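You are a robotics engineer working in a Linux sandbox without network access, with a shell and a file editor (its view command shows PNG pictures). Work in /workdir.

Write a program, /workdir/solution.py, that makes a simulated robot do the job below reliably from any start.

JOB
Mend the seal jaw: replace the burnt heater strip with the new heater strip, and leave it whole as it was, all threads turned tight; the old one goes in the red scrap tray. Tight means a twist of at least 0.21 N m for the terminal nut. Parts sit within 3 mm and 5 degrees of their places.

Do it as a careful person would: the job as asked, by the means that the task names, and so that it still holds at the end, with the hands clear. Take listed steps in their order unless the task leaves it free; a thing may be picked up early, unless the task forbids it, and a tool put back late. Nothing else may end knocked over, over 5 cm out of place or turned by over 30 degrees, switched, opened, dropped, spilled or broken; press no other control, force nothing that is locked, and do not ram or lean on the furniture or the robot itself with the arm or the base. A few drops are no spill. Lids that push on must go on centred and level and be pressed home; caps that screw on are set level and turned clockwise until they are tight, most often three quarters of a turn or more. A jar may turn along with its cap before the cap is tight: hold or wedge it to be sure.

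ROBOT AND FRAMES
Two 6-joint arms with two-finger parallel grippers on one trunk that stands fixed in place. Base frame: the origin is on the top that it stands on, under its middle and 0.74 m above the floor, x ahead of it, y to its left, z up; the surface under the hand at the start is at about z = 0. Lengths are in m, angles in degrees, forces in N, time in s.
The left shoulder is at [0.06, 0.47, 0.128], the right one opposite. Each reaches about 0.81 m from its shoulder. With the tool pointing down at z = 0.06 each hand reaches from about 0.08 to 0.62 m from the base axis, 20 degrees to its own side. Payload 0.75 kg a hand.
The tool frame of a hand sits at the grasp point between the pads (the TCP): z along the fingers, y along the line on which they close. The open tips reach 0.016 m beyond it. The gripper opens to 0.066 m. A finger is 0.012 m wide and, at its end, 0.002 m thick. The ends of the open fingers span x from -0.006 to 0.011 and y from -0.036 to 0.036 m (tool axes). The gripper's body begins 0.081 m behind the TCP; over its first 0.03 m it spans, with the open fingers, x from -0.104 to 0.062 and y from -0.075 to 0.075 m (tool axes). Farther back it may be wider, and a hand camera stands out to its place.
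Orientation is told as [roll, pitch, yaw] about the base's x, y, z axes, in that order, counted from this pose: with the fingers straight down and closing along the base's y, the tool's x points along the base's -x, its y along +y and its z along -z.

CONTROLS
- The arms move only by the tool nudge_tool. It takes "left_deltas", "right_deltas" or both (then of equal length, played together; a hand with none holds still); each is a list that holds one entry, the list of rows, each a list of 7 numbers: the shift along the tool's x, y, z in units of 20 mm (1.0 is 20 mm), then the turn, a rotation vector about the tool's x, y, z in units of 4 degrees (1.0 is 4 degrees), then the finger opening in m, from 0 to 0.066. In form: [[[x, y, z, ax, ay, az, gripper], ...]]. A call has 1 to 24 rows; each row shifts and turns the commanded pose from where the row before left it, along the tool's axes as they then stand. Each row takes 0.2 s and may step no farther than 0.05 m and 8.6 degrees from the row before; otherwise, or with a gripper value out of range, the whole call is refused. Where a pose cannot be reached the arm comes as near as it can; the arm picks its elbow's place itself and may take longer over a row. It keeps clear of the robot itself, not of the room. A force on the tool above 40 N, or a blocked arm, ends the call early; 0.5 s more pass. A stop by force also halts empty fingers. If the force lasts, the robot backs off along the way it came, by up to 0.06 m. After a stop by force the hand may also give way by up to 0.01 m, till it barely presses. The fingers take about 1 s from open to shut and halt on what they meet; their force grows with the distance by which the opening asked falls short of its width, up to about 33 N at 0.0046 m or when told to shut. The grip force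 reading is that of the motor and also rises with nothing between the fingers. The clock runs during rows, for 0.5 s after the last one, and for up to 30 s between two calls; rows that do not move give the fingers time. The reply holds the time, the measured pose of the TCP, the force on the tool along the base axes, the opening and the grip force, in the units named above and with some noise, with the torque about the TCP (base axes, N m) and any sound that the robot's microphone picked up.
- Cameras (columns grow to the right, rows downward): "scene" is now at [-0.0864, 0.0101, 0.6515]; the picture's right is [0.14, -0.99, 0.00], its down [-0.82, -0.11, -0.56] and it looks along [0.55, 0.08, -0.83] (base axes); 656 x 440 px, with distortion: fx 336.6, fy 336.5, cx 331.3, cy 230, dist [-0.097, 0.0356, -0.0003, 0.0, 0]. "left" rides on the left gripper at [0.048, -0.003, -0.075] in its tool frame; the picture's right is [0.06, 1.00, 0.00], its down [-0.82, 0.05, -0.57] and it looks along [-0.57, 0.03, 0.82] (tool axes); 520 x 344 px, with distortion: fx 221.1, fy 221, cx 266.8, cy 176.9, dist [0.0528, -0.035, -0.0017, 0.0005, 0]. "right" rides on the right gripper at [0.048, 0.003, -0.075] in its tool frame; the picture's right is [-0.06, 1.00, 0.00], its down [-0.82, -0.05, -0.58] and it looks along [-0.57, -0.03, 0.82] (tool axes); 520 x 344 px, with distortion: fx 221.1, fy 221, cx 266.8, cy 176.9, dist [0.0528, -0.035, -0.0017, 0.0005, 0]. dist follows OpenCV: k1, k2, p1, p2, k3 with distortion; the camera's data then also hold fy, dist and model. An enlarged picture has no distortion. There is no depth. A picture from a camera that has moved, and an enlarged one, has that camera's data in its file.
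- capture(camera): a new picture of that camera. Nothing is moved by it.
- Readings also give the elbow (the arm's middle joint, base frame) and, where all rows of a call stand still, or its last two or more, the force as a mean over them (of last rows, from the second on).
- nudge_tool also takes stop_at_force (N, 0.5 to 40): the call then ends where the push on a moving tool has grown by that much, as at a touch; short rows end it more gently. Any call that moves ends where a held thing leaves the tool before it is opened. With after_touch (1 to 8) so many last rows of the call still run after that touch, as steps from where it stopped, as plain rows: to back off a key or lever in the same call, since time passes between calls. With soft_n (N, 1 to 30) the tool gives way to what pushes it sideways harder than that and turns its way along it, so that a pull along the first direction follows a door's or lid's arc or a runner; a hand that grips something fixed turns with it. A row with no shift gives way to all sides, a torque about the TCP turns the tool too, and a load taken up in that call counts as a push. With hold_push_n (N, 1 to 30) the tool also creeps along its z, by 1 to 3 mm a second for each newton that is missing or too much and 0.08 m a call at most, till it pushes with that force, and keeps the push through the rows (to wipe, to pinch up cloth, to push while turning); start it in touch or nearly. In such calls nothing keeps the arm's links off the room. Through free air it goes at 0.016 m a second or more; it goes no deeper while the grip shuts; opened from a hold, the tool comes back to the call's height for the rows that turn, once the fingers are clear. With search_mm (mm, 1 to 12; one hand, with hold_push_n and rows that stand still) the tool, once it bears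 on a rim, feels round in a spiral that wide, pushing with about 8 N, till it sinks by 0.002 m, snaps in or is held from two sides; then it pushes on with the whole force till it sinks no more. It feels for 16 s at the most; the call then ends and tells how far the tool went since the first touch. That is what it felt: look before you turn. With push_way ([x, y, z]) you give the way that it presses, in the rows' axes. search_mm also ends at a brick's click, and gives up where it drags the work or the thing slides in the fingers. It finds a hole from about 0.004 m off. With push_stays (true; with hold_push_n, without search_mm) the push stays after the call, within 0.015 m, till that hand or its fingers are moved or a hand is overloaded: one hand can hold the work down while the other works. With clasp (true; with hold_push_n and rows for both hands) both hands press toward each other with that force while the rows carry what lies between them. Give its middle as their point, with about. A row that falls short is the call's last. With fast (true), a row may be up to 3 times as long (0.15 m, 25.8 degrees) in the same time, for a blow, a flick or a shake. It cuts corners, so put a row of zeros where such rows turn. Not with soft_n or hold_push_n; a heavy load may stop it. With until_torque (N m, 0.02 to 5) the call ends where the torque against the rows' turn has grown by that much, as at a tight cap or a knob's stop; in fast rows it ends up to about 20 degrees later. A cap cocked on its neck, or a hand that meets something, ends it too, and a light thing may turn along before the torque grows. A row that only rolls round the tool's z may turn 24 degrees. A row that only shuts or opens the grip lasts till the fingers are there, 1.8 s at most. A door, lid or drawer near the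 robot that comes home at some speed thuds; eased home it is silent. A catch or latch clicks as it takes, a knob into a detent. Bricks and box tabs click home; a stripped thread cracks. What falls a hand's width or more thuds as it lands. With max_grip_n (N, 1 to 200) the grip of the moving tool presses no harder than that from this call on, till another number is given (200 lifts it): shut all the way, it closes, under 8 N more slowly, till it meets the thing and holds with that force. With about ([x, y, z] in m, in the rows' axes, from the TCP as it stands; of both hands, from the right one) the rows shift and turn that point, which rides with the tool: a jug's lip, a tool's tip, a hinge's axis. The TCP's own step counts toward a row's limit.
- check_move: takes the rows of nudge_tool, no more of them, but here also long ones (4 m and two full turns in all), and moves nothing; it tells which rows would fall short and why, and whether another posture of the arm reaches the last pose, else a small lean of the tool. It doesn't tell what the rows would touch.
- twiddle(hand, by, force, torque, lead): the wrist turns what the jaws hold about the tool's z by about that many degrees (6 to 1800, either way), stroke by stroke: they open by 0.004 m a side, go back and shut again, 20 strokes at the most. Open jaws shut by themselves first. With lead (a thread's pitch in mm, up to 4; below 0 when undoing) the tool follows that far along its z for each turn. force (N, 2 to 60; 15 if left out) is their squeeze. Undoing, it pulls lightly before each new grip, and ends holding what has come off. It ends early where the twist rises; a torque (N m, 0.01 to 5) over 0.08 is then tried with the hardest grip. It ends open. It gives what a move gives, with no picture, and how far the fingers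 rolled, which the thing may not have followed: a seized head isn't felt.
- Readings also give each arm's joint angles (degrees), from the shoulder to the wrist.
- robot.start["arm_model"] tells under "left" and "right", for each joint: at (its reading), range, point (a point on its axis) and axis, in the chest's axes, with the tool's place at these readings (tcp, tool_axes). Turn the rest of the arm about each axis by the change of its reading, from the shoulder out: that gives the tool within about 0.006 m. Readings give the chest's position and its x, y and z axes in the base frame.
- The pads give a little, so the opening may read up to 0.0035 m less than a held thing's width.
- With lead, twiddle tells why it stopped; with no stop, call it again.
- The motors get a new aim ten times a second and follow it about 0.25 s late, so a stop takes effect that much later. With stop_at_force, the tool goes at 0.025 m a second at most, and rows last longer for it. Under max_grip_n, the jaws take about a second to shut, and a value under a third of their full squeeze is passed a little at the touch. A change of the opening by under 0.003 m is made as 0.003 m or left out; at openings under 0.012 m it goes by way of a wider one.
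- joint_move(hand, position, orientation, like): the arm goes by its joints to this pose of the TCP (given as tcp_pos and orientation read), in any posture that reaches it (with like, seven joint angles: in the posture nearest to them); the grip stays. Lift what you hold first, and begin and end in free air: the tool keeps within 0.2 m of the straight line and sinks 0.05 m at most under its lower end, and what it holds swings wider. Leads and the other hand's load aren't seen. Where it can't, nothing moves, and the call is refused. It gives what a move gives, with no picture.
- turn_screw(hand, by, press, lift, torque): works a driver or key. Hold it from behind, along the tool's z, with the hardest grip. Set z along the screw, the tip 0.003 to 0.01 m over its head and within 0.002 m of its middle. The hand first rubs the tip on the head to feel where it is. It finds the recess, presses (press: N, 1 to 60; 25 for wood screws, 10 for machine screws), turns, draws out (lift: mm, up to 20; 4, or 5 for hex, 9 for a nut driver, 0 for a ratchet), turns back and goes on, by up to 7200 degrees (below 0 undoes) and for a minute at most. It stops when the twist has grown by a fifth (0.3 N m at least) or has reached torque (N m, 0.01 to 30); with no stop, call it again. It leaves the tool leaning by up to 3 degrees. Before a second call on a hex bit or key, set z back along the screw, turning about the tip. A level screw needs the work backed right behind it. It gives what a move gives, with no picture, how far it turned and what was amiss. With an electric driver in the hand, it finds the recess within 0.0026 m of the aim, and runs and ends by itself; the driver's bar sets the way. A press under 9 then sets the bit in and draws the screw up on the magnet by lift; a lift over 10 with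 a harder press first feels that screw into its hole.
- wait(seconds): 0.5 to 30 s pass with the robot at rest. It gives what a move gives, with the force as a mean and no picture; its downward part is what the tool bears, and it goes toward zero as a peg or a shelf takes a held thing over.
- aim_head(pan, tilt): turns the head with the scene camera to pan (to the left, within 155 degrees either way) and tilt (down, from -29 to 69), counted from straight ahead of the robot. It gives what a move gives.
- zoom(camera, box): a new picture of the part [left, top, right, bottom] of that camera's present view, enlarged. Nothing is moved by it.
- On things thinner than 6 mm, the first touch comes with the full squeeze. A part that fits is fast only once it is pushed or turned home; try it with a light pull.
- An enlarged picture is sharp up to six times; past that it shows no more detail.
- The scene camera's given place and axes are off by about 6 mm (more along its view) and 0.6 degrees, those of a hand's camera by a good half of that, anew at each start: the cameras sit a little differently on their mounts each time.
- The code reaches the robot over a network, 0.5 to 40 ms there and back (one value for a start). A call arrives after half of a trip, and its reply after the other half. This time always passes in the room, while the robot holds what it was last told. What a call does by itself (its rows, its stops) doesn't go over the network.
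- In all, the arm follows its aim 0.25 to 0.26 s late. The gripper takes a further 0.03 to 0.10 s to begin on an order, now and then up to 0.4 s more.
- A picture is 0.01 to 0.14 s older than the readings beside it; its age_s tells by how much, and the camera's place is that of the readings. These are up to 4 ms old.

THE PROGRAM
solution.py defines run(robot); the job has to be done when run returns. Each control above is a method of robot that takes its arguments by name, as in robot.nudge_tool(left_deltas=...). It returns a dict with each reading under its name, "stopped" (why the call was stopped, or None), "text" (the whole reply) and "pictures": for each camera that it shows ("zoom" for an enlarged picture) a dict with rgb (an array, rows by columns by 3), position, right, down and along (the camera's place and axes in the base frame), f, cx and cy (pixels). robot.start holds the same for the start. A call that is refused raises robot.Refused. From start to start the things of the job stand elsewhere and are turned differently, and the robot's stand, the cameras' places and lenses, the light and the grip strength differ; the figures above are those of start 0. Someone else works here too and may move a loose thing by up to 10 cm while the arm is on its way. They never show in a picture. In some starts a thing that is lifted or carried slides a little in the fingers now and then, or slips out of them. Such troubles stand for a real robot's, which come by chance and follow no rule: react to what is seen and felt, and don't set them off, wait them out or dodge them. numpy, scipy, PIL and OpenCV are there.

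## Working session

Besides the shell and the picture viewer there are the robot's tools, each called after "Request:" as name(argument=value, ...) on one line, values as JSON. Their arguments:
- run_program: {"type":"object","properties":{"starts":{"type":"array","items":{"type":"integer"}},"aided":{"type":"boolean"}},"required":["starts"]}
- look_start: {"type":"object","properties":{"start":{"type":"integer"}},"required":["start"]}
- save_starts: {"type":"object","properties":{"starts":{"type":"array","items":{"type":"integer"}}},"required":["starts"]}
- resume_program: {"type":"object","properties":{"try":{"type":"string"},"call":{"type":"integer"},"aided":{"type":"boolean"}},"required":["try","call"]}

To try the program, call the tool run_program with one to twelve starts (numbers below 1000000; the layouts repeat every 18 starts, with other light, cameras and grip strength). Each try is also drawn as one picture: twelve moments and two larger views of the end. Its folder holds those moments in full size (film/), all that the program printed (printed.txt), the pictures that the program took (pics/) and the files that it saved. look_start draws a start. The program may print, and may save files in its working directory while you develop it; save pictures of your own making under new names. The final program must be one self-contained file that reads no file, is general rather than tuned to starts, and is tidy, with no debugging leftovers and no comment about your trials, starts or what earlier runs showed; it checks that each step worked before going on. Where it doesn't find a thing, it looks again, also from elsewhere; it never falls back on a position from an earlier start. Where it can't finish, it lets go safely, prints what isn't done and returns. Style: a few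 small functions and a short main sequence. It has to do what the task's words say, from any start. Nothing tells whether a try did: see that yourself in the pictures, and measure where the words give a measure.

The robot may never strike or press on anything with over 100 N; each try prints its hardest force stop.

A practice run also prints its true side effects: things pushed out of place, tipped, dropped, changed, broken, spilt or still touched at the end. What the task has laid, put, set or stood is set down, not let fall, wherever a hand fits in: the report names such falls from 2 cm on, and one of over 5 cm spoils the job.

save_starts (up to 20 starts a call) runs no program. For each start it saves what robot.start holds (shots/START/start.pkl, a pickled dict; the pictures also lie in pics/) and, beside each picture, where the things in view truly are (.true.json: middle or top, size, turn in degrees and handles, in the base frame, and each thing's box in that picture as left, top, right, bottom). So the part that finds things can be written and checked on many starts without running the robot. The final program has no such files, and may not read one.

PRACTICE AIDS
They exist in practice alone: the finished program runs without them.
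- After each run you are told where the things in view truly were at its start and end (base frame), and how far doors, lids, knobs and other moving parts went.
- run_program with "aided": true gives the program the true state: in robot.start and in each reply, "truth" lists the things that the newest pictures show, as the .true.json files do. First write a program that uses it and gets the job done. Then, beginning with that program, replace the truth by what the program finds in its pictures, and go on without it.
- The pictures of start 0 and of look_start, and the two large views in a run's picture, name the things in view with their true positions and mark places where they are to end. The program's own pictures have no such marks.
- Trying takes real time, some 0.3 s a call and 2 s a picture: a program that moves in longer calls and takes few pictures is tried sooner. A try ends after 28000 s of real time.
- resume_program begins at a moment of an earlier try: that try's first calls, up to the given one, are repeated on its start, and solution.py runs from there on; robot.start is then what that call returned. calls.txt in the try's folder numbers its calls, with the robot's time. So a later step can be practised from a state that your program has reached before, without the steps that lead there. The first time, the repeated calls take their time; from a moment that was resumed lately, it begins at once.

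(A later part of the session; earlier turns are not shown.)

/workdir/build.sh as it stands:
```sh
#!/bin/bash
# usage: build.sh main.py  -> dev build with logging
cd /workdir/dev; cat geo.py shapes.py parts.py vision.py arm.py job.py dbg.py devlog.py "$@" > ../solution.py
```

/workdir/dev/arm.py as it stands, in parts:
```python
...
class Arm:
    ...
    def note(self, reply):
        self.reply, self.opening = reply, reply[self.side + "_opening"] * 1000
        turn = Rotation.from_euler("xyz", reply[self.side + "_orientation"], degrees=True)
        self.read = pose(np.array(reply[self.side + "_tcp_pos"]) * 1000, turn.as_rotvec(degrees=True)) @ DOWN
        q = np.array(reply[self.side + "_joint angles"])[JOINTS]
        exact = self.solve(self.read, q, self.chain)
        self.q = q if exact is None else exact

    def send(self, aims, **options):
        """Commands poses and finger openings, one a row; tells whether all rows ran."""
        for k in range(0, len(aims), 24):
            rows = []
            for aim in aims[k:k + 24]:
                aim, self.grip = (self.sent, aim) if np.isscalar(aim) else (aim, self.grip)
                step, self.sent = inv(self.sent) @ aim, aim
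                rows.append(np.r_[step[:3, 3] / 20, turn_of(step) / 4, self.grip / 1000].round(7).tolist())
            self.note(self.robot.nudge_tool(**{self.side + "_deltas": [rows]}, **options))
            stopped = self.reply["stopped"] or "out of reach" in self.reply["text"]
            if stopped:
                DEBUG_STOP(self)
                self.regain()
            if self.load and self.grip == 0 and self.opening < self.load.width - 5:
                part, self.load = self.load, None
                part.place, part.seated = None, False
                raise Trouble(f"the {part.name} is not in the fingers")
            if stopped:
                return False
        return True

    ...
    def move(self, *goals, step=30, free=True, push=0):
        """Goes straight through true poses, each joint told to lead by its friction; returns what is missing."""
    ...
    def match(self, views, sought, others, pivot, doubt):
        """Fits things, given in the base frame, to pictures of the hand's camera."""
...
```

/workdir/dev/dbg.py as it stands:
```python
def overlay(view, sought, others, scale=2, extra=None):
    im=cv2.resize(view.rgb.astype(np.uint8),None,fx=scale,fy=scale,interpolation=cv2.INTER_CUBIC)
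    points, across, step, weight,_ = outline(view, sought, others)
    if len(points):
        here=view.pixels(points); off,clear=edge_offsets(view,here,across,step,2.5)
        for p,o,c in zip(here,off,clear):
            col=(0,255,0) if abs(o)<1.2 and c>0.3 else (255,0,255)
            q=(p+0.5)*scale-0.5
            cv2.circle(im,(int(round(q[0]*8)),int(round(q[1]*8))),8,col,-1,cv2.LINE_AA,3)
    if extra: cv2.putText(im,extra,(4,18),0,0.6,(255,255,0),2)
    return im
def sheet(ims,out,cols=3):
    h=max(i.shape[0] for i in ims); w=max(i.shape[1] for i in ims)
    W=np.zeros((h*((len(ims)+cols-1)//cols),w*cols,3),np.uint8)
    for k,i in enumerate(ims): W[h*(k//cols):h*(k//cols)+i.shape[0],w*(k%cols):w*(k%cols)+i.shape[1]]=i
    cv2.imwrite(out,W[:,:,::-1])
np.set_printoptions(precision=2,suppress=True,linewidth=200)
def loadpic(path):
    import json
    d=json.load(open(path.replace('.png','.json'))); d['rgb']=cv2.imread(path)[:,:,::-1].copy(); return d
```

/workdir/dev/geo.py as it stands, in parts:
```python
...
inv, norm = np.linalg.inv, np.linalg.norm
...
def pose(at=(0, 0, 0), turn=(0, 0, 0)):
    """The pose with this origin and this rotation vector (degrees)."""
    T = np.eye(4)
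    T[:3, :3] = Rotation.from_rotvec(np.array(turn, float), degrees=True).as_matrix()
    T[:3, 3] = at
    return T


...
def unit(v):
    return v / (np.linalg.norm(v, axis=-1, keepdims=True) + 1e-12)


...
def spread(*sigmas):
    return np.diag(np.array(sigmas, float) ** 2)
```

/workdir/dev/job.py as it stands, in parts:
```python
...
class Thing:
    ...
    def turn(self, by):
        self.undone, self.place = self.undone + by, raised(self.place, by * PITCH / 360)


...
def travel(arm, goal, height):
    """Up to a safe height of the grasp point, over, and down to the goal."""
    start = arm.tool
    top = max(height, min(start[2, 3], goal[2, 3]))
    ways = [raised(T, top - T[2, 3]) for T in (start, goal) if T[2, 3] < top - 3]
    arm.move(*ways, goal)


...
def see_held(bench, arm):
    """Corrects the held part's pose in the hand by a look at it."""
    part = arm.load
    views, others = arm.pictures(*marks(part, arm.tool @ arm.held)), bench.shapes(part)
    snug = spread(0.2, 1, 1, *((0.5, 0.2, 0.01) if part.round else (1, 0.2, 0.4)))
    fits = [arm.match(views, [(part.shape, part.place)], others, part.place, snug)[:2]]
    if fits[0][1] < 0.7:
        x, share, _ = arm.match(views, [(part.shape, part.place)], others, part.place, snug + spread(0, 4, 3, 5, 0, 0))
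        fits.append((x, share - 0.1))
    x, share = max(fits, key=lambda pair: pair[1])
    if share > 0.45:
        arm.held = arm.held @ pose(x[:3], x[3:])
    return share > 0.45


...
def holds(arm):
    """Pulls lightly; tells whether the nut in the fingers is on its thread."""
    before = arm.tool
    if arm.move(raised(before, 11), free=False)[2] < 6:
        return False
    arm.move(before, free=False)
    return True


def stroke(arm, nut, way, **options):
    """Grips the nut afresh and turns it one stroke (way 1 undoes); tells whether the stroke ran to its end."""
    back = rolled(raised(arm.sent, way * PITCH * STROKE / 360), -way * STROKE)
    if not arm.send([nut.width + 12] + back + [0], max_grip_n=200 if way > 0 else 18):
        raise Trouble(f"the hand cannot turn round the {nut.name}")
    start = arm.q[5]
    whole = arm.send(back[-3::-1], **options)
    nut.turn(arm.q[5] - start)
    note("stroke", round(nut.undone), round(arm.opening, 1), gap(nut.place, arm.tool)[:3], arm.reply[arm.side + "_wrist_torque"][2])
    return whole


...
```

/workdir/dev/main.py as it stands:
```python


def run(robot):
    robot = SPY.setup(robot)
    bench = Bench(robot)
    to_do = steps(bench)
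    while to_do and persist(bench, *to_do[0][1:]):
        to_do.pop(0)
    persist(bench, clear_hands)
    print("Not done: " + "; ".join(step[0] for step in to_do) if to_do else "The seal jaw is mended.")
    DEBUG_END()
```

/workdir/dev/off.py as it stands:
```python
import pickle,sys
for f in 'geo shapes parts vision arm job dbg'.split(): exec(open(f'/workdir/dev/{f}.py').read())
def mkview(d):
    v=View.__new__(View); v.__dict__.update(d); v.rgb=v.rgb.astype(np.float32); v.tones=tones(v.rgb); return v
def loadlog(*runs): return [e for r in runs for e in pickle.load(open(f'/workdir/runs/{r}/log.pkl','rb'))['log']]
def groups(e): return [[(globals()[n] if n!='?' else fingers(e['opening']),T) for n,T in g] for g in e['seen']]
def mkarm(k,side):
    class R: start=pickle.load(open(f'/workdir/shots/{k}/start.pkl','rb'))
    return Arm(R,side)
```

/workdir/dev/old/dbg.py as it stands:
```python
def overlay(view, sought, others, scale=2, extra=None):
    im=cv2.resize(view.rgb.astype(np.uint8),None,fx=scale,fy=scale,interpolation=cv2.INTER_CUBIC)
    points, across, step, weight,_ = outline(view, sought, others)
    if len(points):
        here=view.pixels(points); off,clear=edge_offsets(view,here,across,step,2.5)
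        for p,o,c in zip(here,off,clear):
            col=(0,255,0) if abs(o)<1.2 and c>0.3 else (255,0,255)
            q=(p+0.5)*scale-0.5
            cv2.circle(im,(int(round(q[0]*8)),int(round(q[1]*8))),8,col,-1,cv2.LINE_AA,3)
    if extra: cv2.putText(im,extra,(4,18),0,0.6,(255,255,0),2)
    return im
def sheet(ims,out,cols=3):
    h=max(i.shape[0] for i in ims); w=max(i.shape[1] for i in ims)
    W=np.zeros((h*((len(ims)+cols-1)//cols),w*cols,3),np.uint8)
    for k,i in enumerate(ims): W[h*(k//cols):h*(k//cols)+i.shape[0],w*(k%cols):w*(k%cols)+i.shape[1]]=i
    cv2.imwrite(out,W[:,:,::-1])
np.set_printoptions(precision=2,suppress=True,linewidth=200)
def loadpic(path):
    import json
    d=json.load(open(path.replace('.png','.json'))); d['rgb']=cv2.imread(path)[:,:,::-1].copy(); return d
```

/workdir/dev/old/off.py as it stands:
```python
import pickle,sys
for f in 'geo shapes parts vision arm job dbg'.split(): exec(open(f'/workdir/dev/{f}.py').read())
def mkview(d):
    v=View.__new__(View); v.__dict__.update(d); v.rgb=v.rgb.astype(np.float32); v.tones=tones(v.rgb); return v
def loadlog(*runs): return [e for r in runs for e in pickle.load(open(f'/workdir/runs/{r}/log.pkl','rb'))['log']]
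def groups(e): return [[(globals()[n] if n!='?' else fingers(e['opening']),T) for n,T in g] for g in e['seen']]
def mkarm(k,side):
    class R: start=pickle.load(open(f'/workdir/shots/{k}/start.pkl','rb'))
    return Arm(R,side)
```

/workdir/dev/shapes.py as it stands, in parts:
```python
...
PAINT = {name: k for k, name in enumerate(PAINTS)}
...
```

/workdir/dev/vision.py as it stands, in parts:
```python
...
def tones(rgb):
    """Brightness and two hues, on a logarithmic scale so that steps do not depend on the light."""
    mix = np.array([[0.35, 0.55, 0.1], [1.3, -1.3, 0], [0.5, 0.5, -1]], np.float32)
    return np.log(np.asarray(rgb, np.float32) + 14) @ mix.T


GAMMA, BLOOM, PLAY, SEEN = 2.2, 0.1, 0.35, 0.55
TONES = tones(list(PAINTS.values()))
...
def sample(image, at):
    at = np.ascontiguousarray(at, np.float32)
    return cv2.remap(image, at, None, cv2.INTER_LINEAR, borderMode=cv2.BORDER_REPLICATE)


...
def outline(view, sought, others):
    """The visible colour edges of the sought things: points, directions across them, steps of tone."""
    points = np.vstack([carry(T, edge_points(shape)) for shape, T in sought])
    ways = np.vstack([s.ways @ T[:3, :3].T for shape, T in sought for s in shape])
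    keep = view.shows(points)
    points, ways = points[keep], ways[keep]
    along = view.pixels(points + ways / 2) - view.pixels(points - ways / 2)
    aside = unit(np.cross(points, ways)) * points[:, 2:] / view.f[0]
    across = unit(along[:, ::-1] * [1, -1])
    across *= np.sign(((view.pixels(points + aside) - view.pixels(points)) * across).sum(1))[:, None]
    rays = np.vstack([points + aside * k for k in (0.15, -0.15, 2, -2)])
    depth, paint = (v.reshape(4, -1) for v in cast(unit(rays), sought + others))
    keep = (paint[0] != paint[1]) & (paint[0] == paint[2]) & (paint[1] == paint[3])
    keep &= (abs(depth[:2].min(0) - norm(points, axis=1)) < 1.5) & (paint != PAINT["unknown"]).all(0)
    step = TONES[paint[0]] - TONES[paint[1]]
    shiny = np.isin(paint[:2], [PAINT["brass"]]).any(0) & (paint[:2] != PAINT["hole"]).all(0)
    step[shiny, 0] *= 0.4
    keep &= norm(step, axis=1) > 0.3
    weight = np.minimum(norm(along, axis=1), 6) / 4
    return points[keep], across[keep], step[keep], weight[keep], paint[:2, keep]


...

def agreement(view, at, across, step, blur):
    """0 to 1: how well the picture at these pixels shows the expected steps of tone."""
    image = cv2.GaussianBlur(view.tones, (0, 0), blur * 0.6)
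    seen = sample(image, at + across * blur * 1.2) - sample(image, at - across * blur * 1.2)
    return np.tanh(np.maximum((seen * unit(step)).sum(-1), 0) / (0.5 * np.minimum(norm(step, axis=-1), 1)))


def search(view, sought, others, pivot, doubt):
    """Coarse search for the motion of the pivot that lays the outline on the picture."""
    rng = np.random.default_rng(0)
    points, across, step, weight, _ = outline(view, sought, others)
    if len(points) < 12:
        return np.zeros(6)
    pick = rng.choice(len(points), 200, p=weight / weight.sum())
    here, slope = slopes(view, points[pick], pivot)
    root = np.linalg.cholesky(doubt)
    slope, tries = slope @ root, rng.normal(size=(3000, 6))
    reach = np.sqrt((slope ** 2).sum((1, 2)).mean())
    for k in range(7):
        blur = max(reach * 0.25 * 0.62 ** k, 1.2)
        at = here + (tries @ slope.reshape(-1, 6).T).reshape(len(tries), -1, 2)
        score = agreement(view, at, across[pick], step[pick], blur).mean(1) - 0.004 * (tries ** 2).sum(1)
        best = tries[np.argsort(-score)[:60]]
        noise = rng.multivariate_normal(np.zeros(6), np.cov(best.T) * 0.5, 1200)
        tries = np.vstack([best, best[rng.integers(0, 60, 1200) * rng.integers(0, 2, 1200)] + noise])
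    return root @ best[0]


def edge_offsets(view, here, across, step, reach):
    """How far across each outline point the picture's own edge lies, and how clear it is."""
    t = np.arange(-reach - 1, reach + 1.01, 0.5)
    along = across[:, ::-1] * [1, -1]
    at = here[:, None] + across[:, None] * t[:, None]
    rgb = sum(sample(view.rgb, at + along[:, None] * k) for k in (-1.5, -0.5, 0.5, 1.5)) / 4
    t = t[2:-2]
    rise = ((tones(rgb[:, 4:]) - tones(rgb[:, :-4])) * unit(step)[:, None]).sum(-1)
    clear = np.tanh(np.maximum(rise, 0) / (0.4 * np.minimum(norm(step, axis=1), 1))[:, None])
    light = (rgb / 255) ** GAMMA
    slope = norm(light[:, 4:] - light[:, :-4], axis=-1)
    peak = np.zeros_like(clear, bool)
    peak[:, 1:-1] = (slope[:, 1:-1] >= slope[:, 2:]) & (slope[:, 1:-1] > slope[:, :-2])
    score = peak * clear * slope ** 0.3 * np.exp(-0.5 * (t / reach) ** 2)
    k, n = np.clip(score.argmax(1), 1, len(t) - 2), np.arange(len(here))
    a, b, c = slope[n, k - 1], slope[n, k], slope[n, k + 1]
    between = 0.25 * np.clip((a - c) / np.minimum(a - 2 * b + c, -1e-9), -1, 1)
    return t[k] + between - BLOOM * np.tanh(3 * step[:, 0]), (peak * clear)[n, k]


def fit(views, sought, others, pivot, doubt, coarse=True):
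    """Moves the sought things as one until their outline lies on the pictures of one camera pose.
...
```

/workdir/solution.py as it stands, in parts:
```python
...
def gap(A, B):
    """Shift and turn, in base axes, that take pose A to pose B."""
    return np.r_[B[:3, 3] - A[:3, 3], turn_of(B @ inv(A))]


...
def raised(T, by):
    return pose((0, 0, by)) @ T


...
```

View /workdir/pics/m.png

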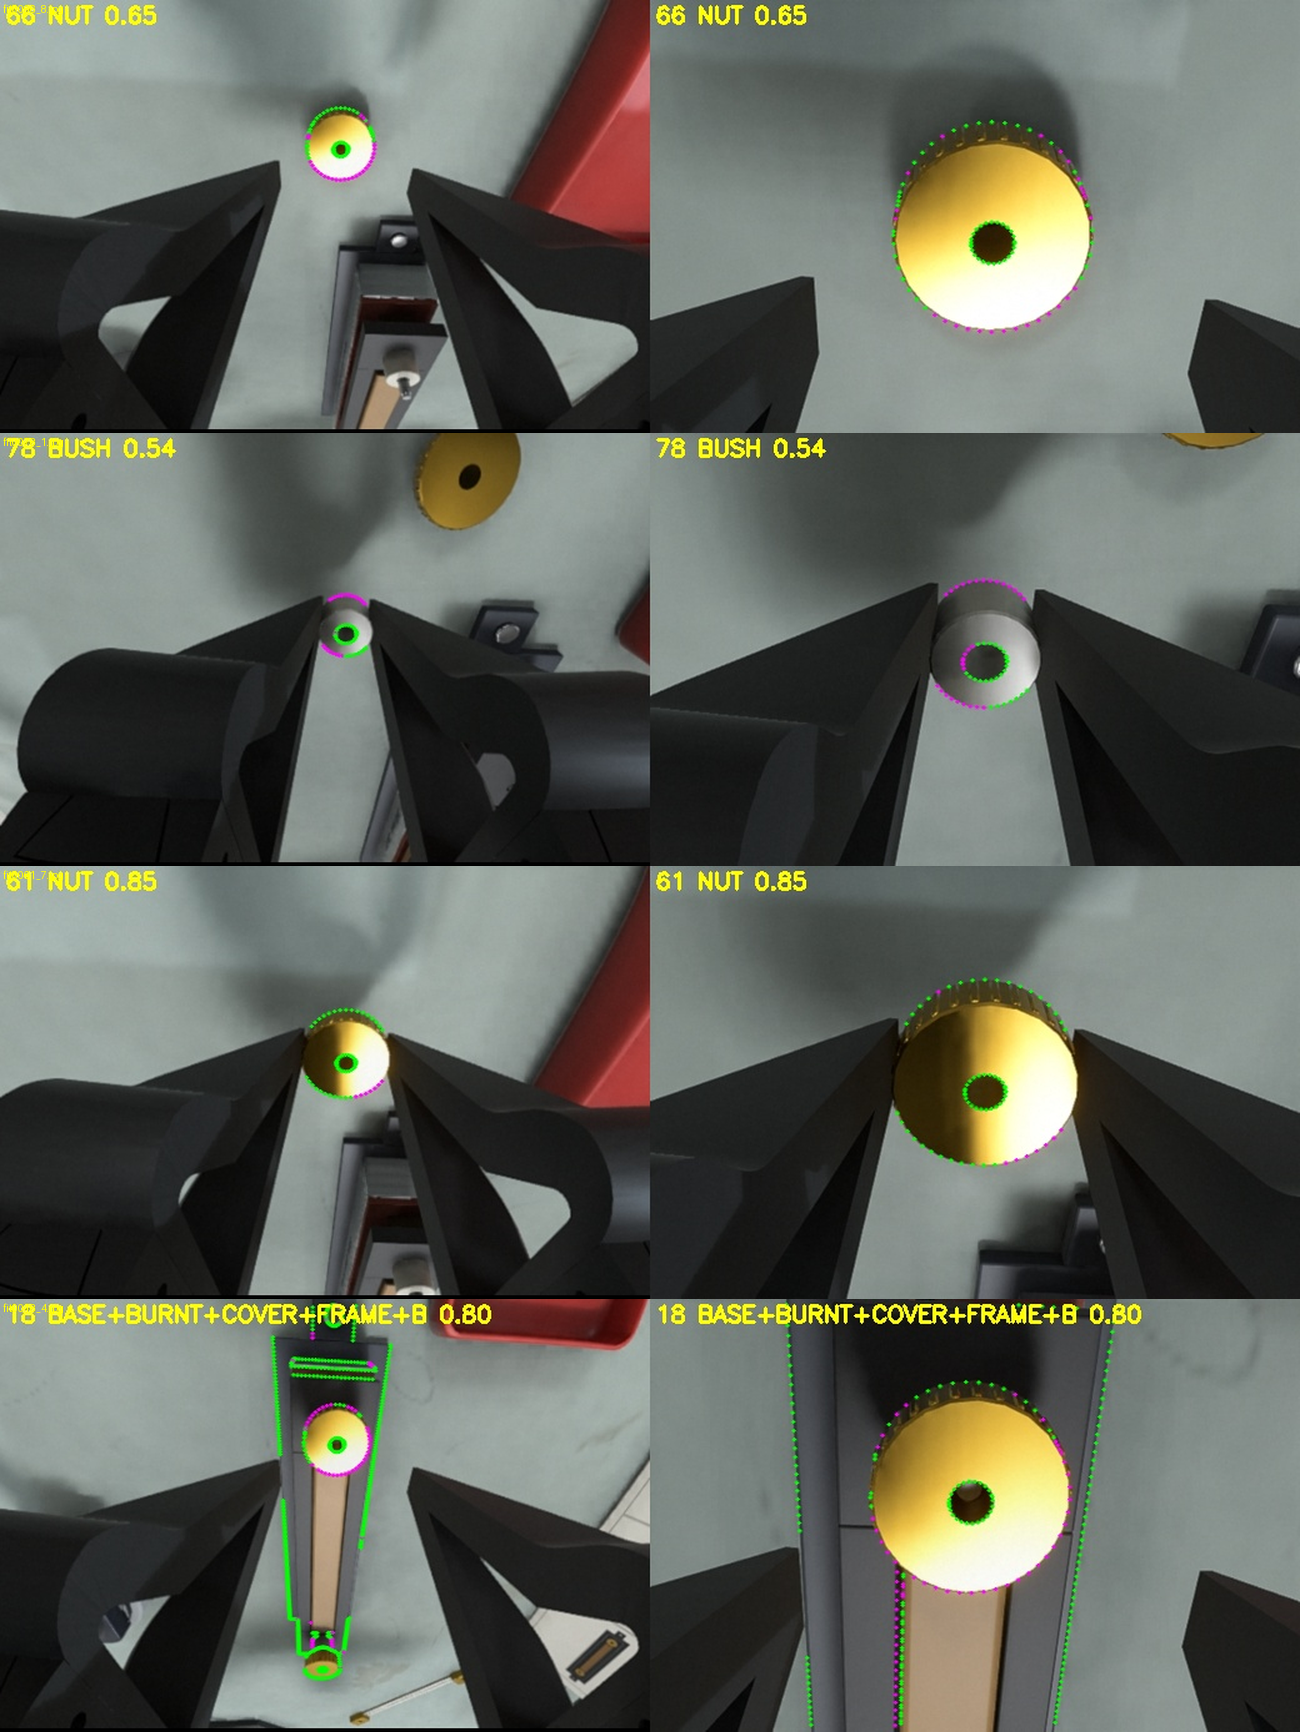

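```bash
cd /workdir/dev; python3 - <<'E'
s=open('vision.py').read()
def rep(a,b,n=1):
    global s
    assert s.count(a)>=1,a
    s=s.replace(a,b) if n==0 else s.replace(a,b,n)
rep('PLAY, SEEN = 2.2, 0.1, 0.35','PLAY, SEEN = 2.2, 0.1, 0.45')
rep('''    """The visible colour edges of the sought things: points, directions across them, steps of tone."""''',
'''    """The visible colour edges of the sought things: points, directions across them, steps of tone, weights.

    A fourth number of each step tells how far any other step will do, as with shiny or shaded things.
    """''')
rep('''    shiny = np.isin(paint[:2], [PAINT["brass"]]).any(0) & (paint[:2] != PAINT["hole"]).all(0)
    step[shiny, 0] *= 0.4
    keep &= norm(step, axis=1) > 0.3
    weight = np.minimum(norm(along, axis=1), 6) / 4
    return points[keep], across[keep], step[keep], weight[keep], paint[:2, keep]
''','''    shiny, pale = ((paint[:2] == PAINT[name]).any(0) & (paint[:2] != PAINT["hole"]).all(0) for name in ("brass", "ceramic"))
    step[shiny, 0] *= 0.4
    keep &= norm(step, axis=1) > 0.3
    weight = np.minimum(norm(along, axis=1), 6) / 4
    return points[keep], across[keep], np.c_[step, FICKLE * (shiny | pale)][keep], weight[keep]
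''')
rep('''def agreement(view, at, across, step, blur):
    """0 to 1: how well the picture at these pixels shows the expected steps of tone."""
    image = cv2.GaussianBlur(view.tones, (0, 0), blur * 0.6)
    seen = sample(image, at + across * blur * 1.2) - sample(image, at - across * blur * 1.2)
    return np.tanh(np.maximum((seen * unit(step)).sum(-1), 0) / (0.5 * np.minimum(norm(step, axis=-1), 1)))
''','''def agreement(seen, step):
    """0 to 1: how well the steps of tone in a picture agree with the expected ones."""
    rise = np.maximum((seen * unit(step[..., :3])).sum(-1), step[..., 3] * (norm(seen, axis=-1) - 0.05))
    return np.tanh(np.maximum(rise, 0) / (0.45 * np.minimum(norm(step[..., :3], axis=-1), 1)))
''')
rep('''        score = agreement(view, at, across[pick], step[pick], blur).mean(1) - 0.004 * (tries ** 2).sum(1)
''','''        image, aside = cv2.GaussianBlur(view.tones, (0, 0), blur * 0.6), across[pick] * blur * 1.2
        score = agreement(sample(image, at + aside) - sample(image, at - aside), step[pick]).mean(1)
        score -= 0.004 * (tries ** 2).sum(1)
''')
rep('''    rise = ((tones(rgb[:, 4:]) - tones(rgb[:, :-4])) * unit(step)[:, None]).sum(-1)
    clear = np.tanh(np.maximum(rise, 0) / (0.4 * np.minimum(norm(step, axis=1), 1))[:, None])
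''','''    clear = agreement(tones(rgb[:, 4:]) - tones(rgb[:, :-4]), step[:, None])
''')
rep('points, across, step, weight, _ = outline','points, across, step, weight = outline',0)
rep('GAMMA, BLOOM, PLAY','FICKLE=0.6\nGAMMA, BLOOM, PLAY')
open('vision.py','w').write(s)
s=open('dbg.py').read()
rep('points, across, step, weight,_ =','points, across, step, weight =')
rep('off,clear=edge_offsets(view,here,across,step,2.5)','g=max(1,PLAY*view.f[0]/np.median(points[:,2])); off,clear=edge_offsets(view,here,across,step,2.5*g)')
rep('abs(o)<1.2','abs(o)<1.5*g')
open('dbg.py','w').write(s)
E
cat > t21.py <<'E'
exec(open('off.py').read())
import glob
for run in sorted(glob.glob('../runs/021*')):
    last=None
    for e in loadlog(run.split('/')[-1]):
        names='+'.join(n for n,T in e['seen'][0])
        if names not in('NUT','BUSH') or e['call']>100 or e['call']==last: continue
        last=e['call']
        V=[mkview(d) for d in e['views']]; s,o=groups(e)
        out=[]
        held=e['side'] and e['opening']<32 and abs(e['opening']-(29 if names=='NUT' else 16))<3
        snug=spread(0.2,1,1,.5,.2,.01)
        D=[snug,snug+spread(0,4,3,5,0,0)] if held else [spread(3,3,1,1,1,1) if e['side'] else spread(5,5,.3,.5,.5,2.5)]
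        for F in (0,0.6):
            FICKLE=F
            for d in D:
                x,sh,left=fit(V,s,o,e['pivot'],d); out.append(f'{sh:.2f} {x[:3].round(1)}'.ljust(22))
        if not held:   # a false place
            for off in ((25,10,0),(-30,20,0)):
                M=e['pivot']@pose(off)@inv(e['pivot']); x,sh,left=fit(V,[(a,M@T) for a,T in s],o,M@e['pivot'],D[0]); out.append(f'false {sh:.2f}')
        print(run[-7:],e['call'],names.ljust(5),'held' if held else e['side'],f"{e['share']:.2f} |",' | '.join(out))
E
python3 t21.py
```

```text
_start0 63 NUT   held 0.51 | 0.51 [-0.   1.9 -1.1]  | 0.82 [ 0.   1.1 -5. ]  | 0.54 [-0.   1.9 -1.1]  | 0.93 [ 0.   1.  -5.1] 
_start0 68 NUT   left 0.71 | 0.74 [0.5 0.2 0.4]     | 0.95 [ 0.4  0.1 -0.5]  | false 0.07 | false 0.01
_start0 81 BUSH  held 0.88 | 0.92 [ 0.  -1.  -0.2]  | 0.91 [ 0.  -1.5 -1.2]  | 0.92 [-0.  -1.  -0.2]  | 0.91 [ 0.  -1.4 -1.2] 
_start0 86 BUSH  left 0.99 | 0.98 [ 0.5  0.2 -0.5]  | 0.98 [ 0.5  0.2 -0.5]  | false 0.01 | false 0.12
_start0 98 BUSH  None 0.99 | 0.99 [ 3.2  0.9 -0. ]  | 0.99 [ 3.2  0.9 -0. ]  | false 0.99 | false 0.00
_start0 99 NUT   None 0.95 | 0.99 [ 1.9 -0.  -0. ]  | 0.99 [ 1.9 -0.  -0. ]  | false 1.00 | false 0.02
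_start1 62 NUT   held 0.43 | 0.53 [-0.1  0.9 -1. ]  | 0.89 [ 0.  -0.4 -5.3]  | 0.64 [-0.1  1.  -1.6]  | 0.99 [ 0.  -0.4 -5.4] 
_start1 67 NUT   left 0.70 | 0.75 [-0.2 -0.2  0.2]  | 0.95 [-0.2 -0.4 -0.7]  | false 0.07 | false 0.09
_start1 81 BUSH  held 0.99 | 0.99 [-0.  -0.3 -0.5]  | 0.99 [ 0.  -0.2 -0.9]  | 0.99 [-0.  -0.3 -0.5]  | 0.99 [ 0.  -0.2 -0.9] 
_start1 86 BUSH  right 0.98 | 0.98 [ 0.4  1.  -0.7]  | 0.98 [ 0.4  1.  -0.7]  | false 0.00 | false 0.00
start12 61 NUT   held 0.67 | 0.80 [-0.1  1.2 -2.1]  | 0.85 [ 0.   0.6 -4.1]  | 0.89 [-0.1  1.2 -2.3]  | 0.97 [ 0.   0.6 -4.2] 
start12 66 NUT   left 0.65 | 0.71 [ 2.2 -1.2  0.6]  | 0.94 [ 2.1 -1.4 -0.5]  | false 0.07 | false 0.00
start12 78 BUSH  held 0.54 | 0.54 [-0.   0.2 -0.5]  | 0.55 [ 0.   0.6 -0.6]  | 0.94 [ 0.   0.2 -0.6]  | 0.94 [ 0.1  0.1 -1.1] 
start12 83 BUSH  left 0.97 | 0.98 [ 1.3 -0.6 -0.7]  | 0.98 [ 1.4 -0.6 -0.7]  | false 0.00 | false 0.00
start15 62 NUT   held 0.66 | 0.81 [-0.   1.3 -1.6]  | 0.83 [ 0.   1.  -3.1]  | 0.87 [-0.   1.3 -1.9]  | 0.94 [ 0.   1.  -3.3] 
start15 67 NUT   left 0.62 | 0.68 [-1.6 -2.2  0.4]  | 0.92 [-1.7 -2.4 -0.6]  | false 0.05 | false 0.00
start15 83 BUSH  held 0.76 | 0.79 [-0.  -0.1 -0.6]  | 0.78 [ 0.  -0.4 -1.6]  | 0.90 [-0.  -0.1 -0.6]  | 0.90 [ 0.  -0.4 -1.6] 
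start15 88 BUSH  left 0.99 | 0.97 [-1.3 -1.5 -0.9]  | 0.97 [-1.3 -1.5 -0.9]  | false 0.00 | false 0.00
_start2 60 NUT   held 0.57 | 0.56 [-0.   2.6 -1.4]  | 0.85 [ 0.   1.7 -5.1]  | 0.57 [-0.   2.6 -1.5]  | 0.92 [ 0.   1.6 -5.2] 
_start2 65 NUT   left 0.71 | 0.74 [0.9 0.5 0.5]     | 0.89 [ 0.8  0.4 -0.5]  | false 0.06 | false 0.01
_start2 79 BUSH  held 0.57 | 0.61 [-0.  -0.1 -0.3]  | 0.61 [ 0.  -0.1 -0.7]  | 0.88 [ 0.  -0.3 -0.6]  | 0.88 [ 0.  -0.7 -1.5] 
_start2 84 BUSH  left 0.99 | 0.98 [ 1.3 -1.5 -0.8]  | 0.98 [ 1.3 -1.5 -0.8]  | false 0.00 | false 0.02
_start9 64 NUT   held 0.70 | 0.83 [-0.   1.9 -2.8]  | 0.82 [ 0.   1.3 -4.3]  | 0.98 [-0.   1.8 -3.1]  | 0.98 [-0.   1.3 -4.4] 
_start9 69 NUT   left 0.75 | 0.77 [0.1 1.1 0.5]     | 0.95 [-0.   0.9 -0.6]  | false 0.07 | false 0.05
_start9 84 BUSH  held 0.74 | 0.79 [-0.  -1.1 -0. ]  | 0.77 [ 0.  -1.5 -0.9]  | 0.91 [-0.  -1.1 -0. ]  | 0.91 [ 0.  -1.4 -0.8] 
_start9 89 BUSH  left 0.99 | 0.99 [ 0.   2.1 -0.8]  | 0.99 [ 0.   2.1 -0.8]  | false 0.00 | false 0.00
```

```bash
cd /workdir/dev; python3 - <<'E'
def rep(a,b,n=1):
    global s
    assert s.count(a)>=1,a
    s=s.replace(a,b) if n==0 else s.replace(a,b,n)
s=open('vision.py').read()
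rep('FICKLE=0.6\nGAMMA','GAMMA'); rep('FICKLE * (shiny','0.6 * (shiny')
open('vision.py','w').write(s)
s=open('job.py').read()
rep('''    start = arm.q[5]
    whole = arm.send(back[-3::-1], **options)
    nut.turn(arm.q[5] - start)
''','''    start = arm.tool
    whole = arm.send(back[-3::-1], **options)
    nut.turn(gap(start, arm.tool)[5])
    arm.held[2, 3] = (inv(arm.tool) @ nut.place)[2, 3]
''')
rep('''    fits = [arm.match(views, [(part.shape, part.place)], others, part.place, snug)[:2]]
    if fits[0][1] < 0.7:
        x, share, _ = arm.match(views, [(part.shape, part.place)], others, part.place, snug + spread(0, 4, 3, 5, 0, 0))
        fits.append((x, share - 0.1))
    x, share = max(fits, key=lambda pair: pair[1])
    if share > 0.45:
        arm.held = arm.held @ pose(x[:3], x[3:])
    return share > 0.45
''','''    near, far = (arm.match(views, [(part.shape, part.place)], others, part.place, doubt)
                 for doubt in (snug, snug + spread(0, 4, 3, 5, 0, 0)))
    x, share, _ = far if far[1] > near[1] + 0.04 else near
    if share > SEEN:
        arm.held = arm.held @ pose(x[:3], x[3:])
    return share > SEEN
''')
rep('''    if arm.move(raised(before, 11), free=False)[2] < 6:
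        return False
    arm.move(before, free=False)
''','''    if arm.move(raised(before, 11), free=False)[2] < 6:
        note("pull free", gap(before, arm.tool))
        return False
    note("pull", gap(before, arm.tool))
    arm.move(before, free=False)
    note("back", gap(before, arm.tool))
''')
open('job.py','w').write(s)
s=open('arm.py').read()
rep('self.opening < self.load.width - 5','self.opening < 0.7 * self.load.width')
open('arm.py','w').write(s)
E
cd ..; ./build.sh main.py; python3 -c "import ast;ast.parse(open('solution.py').read())"
```

```text
(no output)
```

Request:
run_program(starts=[0,1,2,9,12,15], aided=true)

```text
start 0: the program ran to its end; ended at 283 s after 154 calls; force stops 0; side effects: sj nut1 is still touched; picture: runs/022_start0/film.png
truly, at the start (base frame, m): new heater strip middle [0.148, -0.249, 0.005], turned -117.0 degrees; seal cover middle [0.15, 0.05, 0.047], turned -90.0 degrees; clamp frame middle [0.15, 0.05, 0.05], turned -90.0 degrees; terminal nut middle [0.15, 0.15, 0.073], turned -90.0 degrees; terminal nut middle [0.15, -0.05, 0.073], turned -90.0 degrees; red scrap tray top [0.26, 0.33, 0.004], turned -90.0 degrees; leaflet middle [0.446, -0.069, 0.133], turned -83.0 degrees; red scrap tray middle [0.26, 0.33, 0.015], turned -90.0 degrees
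truly, at the end (base frame, m): new heater strip middle [0.148, -0.249, 0.005], turned -117.0 degrees; seal cover middle [0.15, 0.05, 0.047], turned -90.0 degrees; clamp frame middle [0.15, 0.05, 0.05], turned -90.0 degrees; ceramic bush middle [0.155, 0.298, 0.006], turned -89.0 degrees; ceramic bush middle [0.15, -0.05, 0.06], turned -90.0 degrees; terminal nut middle [0.109, 0.26, 0.008], turned -137.0 degrees; terminal nut middle [0.124, -0.126, 0.09], turned 34.0 degrees; burnt heater strip middle [0.15, 0.05, 0.041], turned -90.0 degrees; red scrap tray top [0.26, 0.33, 0.004], turned -90.0 degrees; red scrap tray middle [0.26, 0.33, 0.015], turned -90.0 degrees; leaflet middle [0.446, -0.069, 0.133], turned -83.0 degrees
Mishap: the right arm was stopped on its way.
Mishap: the right arm was stopped on its way.
Mishap: the right arm was stopped on its way.
Mishap: the right arm was stopped on its way.
Mishap: the right arm was stopped on its way.
Mishap: the right arm was stopped on its way.
Mishap: the right arm was stopped on its way.
Mishap: the right arm was stopped on its way.
Mishap: the right arm was stopped on its way.
Mishap: the right arm was stopped on its way.
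Not done: take off the right nut; take off the right bush; bring the new strip within reach; take off the frame; take off the cover; put the burnt strip in the scrap tray; put on the new strip; put on the cover; put on the frame; put on the right bush; put on the left bush; put on the right nut; put on the left nut
cost {'joint_move': (12, 16, 9), 'nudge_tool': (105, 332, 271), 'capture': (15, 18, 0), 'zoom': (20, 28, 0), 'aim_head': (2, 3, 3)} real 457

start 1: the program ran to its end; ended at 417 s after 265 calls; force stops 0; side effects: none; picture: runs/022_start1/film.png
truly, at the start (base frame, m): new heater strip middle [0.222, -0.28, 0.005], turned 163.0 degrees; seal cover middle [0.2, -0.1, 0.047], turned -90.0 degrees; clamp frame middle [0.2, -0.1, 0.05], turned -90.0 degrees; terminal nut middle [0.2, 0.0, 0.073], turned -90.0 degrees; terminal nut middle [0.2, -0.2, 0.073], turned -90.0 degrees; red scrap tray top [0.31, 0.18, 0.004], turned -90.0 degrees; leaflet middle [0.532, -0.115, 0.133], turned -86.0 degrees; red scrap tray middle [0.31, 0.18, 0.015], turned -90.0 degrees
truly, at the end (base frame, m): new heater strip middle [0.222, -0.28, 0.005], turned 163.0 degrees; seal cover middle [0.203, -0.101, 0.049], turned -89.0 degrees; clamp frame middle [0.358, -0.135, 0.004], turned -90.0 degrees; ceramic bush middle [0.293, -0.023, 0.006], turned -91.0 degrees; ceramic bush middle [0.207, -0.339, 0.006], turned -90.0 degrees; terminal nut middle [0.162, 0.109, 0.008], turned -106.0 degrees; terminal nut middle [0.152, -0.325, 0.008], turned 39.0 degrees; burnt heater strip middle [0.199, -0.1, 0.041], turned -90.0 degrees; red scrap tray top [0.31, 0.18, 0.004], turned -90.0 degrees; red scrap tray middle [0.31, 0.18, 0.015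], turned -90.0 degrees; leaflet middle [0.532, -0.115, 0.133], turned -86.0 degrees
Mishap: the cover is not in the fingers.
Mishap: the cover is not where it was.
Mishap: the cover is not where it was.
Mishap: the cover is not where it was.
Mishap: the cover is not where it was.
Not done: take off the cover; put the burnt strip in the scrap tray; put on the new strip; put on the cover; put on the frame; put on the right bush; put on the left bush; put on the right nut; put on the left nut
cost {'joint_move': (3, 3, 3), 'nudge_tool': (143, 457, 394), 'capture': (34, 43, 0), 'zoom': (79, 108, 0), 'aim_head': (6, 8, 20)} real 716

start 2: the program ran to its end; ended at 906 s after 538 calls; force stops 0; side effects: none; picture: runs/022_start2/film.png
truly, at the start (base frame, m): new heater strip middle [0.164, -0.077, 0.005], turned -39.0 degrees; seal cover middle [0.3, 0.05, 0.047], turned -90.0 degrees; clamp frame middle [0.3, 0.05, 0.05], turned -90.0 degrees; ceramic bush middle [0.3, 0.15, 0.06], turned -90.0 degrees; terminal nut middle [0.3, 0.15, 0.073], turned -90.0 degrees; terminal nut middle [0.3, -0.05, 0.073], turned -90.0 degrees; red scrap tray top [0.41, 0.33, 0.004], turned -90.0 degrees; red scrap tray middle [0.41, 0.33, 0.015], turned -90.0 degrees; leaflet middle [0.636, -0.008, 0.133], turned -98.0 degrees
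truly, at the end (base frame, m): new heater strip middle [0.3, 0.049, 0.041], turned -90.0 degrees; seal cover middle [0.299, 0.05, 0.047], turned -90.0 degrees; clamp frame middle [0.299, 0.051, 0.05], turned -90.0 degrees; ceramic bush middle [0.3, 0.151, 0.06], turned -91.0 degrees; ceramic bush middle [0.3, -0.051, 0.06], turned -90.0 degrees; terminal nut middle [0.3, 0.15, 0.073], turned -2.0 degrees; terminal nut middle [0.3, -0.05, 0.073], turned -1.0 degrees; burnt heater strip middle [0.408, 0.329, 0.009], turned -91.0 degrees; red scrap tray top [0.41, 0.33, 0.004], turned -90.0 degrees; red scrap tray middle [0.41, 0.33, 0.015], turned -90.0 degrees
right nut: 0.40 N m
left nut: 0.44 N m
The seal jaw is mended.
cost {'joint_move': (8, 11, 6), 'nudge_tool': (354, 1187, 898), 'capture': (70, 86, 0), 'zoom': (105, 85, 0), 'aim_head': (1, 1, 2)} real 1474

start 9: the program ran to its end; ended at 340 s after 209 calls; force stops 0; side effects: sj cover is still touched; picture: runs/022_start9/film.png
truly, at the start (base frame, m): new heater strip middle [0.193, -0.158, 0.005], turned 115.0 degrees; seal cover middle [0.3, -0.1, 0.047], turned -90.0 degrees; clamp frame middle [0.3, -0.1, 0.05], turned -90.0 degrees; ceramic bush middle [0.3, 0.0, 0.06], turned -90.0 degrees; ceramic bush middle [0.3, -0.2, 0.06], turned -90.0 degrees; terminal nut middle [0.3, 0.0, 0.073], turned -90.0 degrees; terminal nut middle [0.3, -0.2, 0.073], turned -90.0 degrees; red scrap tray top [0.41, 0.18, 0.004], turned -90.0 degrees; red scrap tray middle [0.41, 0.18, 0.015], turned -90.0 degrees; leaflet middle [0.577, -0.207, 0.133], turned -92.0 degrees
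truly, at the end (base frame, m): new heater strip middle [0.193, -0.158, 0.005], turned 115.0 degrees; seal cover middle [0.135, -0.158, 0.098], turned -90.0 degrees; clamp frame middle [0.402, -0.118, 0.004], turned -91.0 degrees; ceramic bush middle [0.222, 0.065, 0.006], turned -89.0 degrees; ceramic bush middle [0.319, -0.312, 0.006], turned -90.0 degrees; terminal nut middle [0.26, 0.11, 0.008], turned -126.0 degrees; terminal nut middle [0.258, -0.312, 0.008], turned 39.0 degrees; burnt heater strip middle [0.3, -0.1, 0.041], turned -90.0 degrees; red scrap tray top [0.41, 0.18, 0.004], turned -90.0 degrees; red scrap tray middle [0.41, 0.18, 0.015], turned -90.0 degrees; leaflet middle [0.577, -0.207, 0.133], turned -92.0 degrees
Mishap: the right arm was stopped on its way.
Mishap: the right arm was stopped on its way.
Mishap: the right arm was stopped on its way.
Mishap: the right arm was stopped on its way.
Mishap: the right arm was stopped on its way.
Mishap: the right arm was stopped on its way.
Mishap: the right arm was stopped on its way.
Mishap: the right arm was stopped on its way.
Mishap: the right arm was stopped on its way.
Mishap: the right arm was stopped on its way.
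Not done: take off the cover; put the burnt strip in the scrap tray; put on the new strip; put on the cover; put on the frame; put on the right bush; put on the left bush; put on the right nut; put on the left nut
cost {'joint_move': (12, 12, 9), 'nudge_tool': (138, 396, 329), 'capture': (25, 29, 0), 'zoom': (33, 35, 0), 'aim_head': (1, 1, 2)} real 531

start 12: the program ran to its end; ended at 640 s after 461 calls; force stops 0; side effects: none; picture: runs/022_start12/film.png
truly, at the start (base frame, m): new heater strip middle [0.347, -0.301, 0.005], turned -135.0 degrees; seal cover middle [0.2, 0.05, 0.047], turned -90.0 degrees; clamp frame middle [0.2, 0.05, 0.05], turned -90.0 degrees; terminal nut middle [0.2, 0.15, 0.073], turned -90.0 degrees; terminal nut middle [0.2, -0.05, 0.073], turned -90.0 degrees; red scrap tray top [0.31, 0.33, 0.004], turned -90.0 degrees; leaflet middle [0.556, 0.068, 0.133], turned -91.0 degrees; red scrap tray middle [0.31, 0.33, 0.015], turned -90.0 degrees
truly, at the end (base frame, m): new heater strip middle [0.2, 0.05, 0.041], turned -90.0 degrees; seal cover middle [0.2, 0.05, 0.047], turned -90.0 degrees; clamp frame middle [0.2, 0.05, 0.05], turned -90.0 degrees; ceramic bush middle [0.118, 0.211, 0.006], turned -89.0 degrees; ceramic bush middle [0.213, -0.174, 0.006], turned -90.0 degrees; terminal nut middle [0.159, 0.255, 0.008], turned -103.0 degrees; terminal nut middle [0.157, -0.159, 0.008], turned 22.0 degrees; burnt heater strip middle [0.311, 0.335, 0.009], turned -90.0 degrees; red scrap tray top [0.31, 0.33, 0.004], turned -90.0 degrees; red scrap tray middle [0.31, 0.33, 0.015], turned -90.0 degrees; leaflet middle [0.556, 0.068, 0.133], turned -91.0 degrees
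Mishap: the frame is not where it was.
Mishap: the frame is not seen on its seat.
Mishap: the frame is not seen on its seat.
Mishap: the frame is not seen on its seat.
Mishap: the frame is not seen on its seat.
Not done: put on the frame; put on the right bush; put on the left bush; put on the right nut; put on the left nut
cost {'joint_move': (6, 8, 5), 'nudge_tool': (242, 741, 629), 'capture': (68, 80, 0), 'zoom': (140, 125, 0), 'aim_head': (5, 6, 6)} real 1075

start 15: the program ran to its end; ended at 444 s after 322 calls; force stops 0; side effects: none; picture: runs/022_start15/film.png
truly, at the start (base frame, m): new heater strip middle [0.315, -0.289, 0.005], turned 125.0 degrees; seal cover middle [0.3, -0.05, 0.047], turned -90.0 degrees; clamp frame middle [0.3, -0.05, 0.05], turned -90.0 degrees; ceramic bush middle [0.3, 0.05, 0.06], turned -90.0 degrees; ceramic bush middle [0.3, -0.15, 0.06], turned -90.0 degrees; terminal nut middle [0.3, 0.05, 0.073], turned -90.0 degrees; terminal nut middle [0.3, -0.15, 0.073], turned -90.0 degrees; red scrap tray top [0.41, 0.23, 0.004], turned -90.0 degrees; red scrap tray middle [0.41, 0.23, 0.015], turned -90.0 degrees; leaflet middle [0.618, 0.029, 0.133], turned -88.0 degrees
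truly, at the end (base frame, m): new heater strip middle [0.315, -0.289, 0.005], turned 125.0 degrees; seal cover middle [0.402, -0.052, 0.011], turned -90.0 degrees; clamp frame middle [0.199, -0.056, 0.004], turned -90.0 degrees; ceramic bush middle [0.222, 0.108, 0.006], turned -90.0 degrees; ceramic bush middle [0.201, -0.225, 0.006], turned -90.0 degrees; terminal nut middle [0.258, 0.158, 0.008], turned -106.0 degrees; terminal nut middle [0.228, -0.28, 0.008], turned 40.0 degrees; burnt heater strip middle [0.273, -0.054, 0.04], turned -74.0 degrees; red scrap tray top [0.41, 0.23, 0.004], turned -90.0 degrees; red scrap tray middle [0.41, 0.23, 0.015], turned -90.0 degrees
Mishap: the burnt strip is stuck.
Mishap: the burnt strip is not in the fingers.
Mishap: the burnt strip is not to be seen.
Mishap: the burnt strip is not to be seen.
Mishap: the burnt strip is not to be seen.
Not done: put the burnt strip in the scrap tray; put on the new strip; put on the cover; put on the frame; put on the right bush; put on the left bush; put on the right nut; put on the left nut
cost {'joint_move': (3, 2, 3), 'nudge_tool': (143, 442, 355), 'capture': (38, 47, 0), 'zoom': (128, 185, 0), 'aim_head': (10, 16, 79)} real 835
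```

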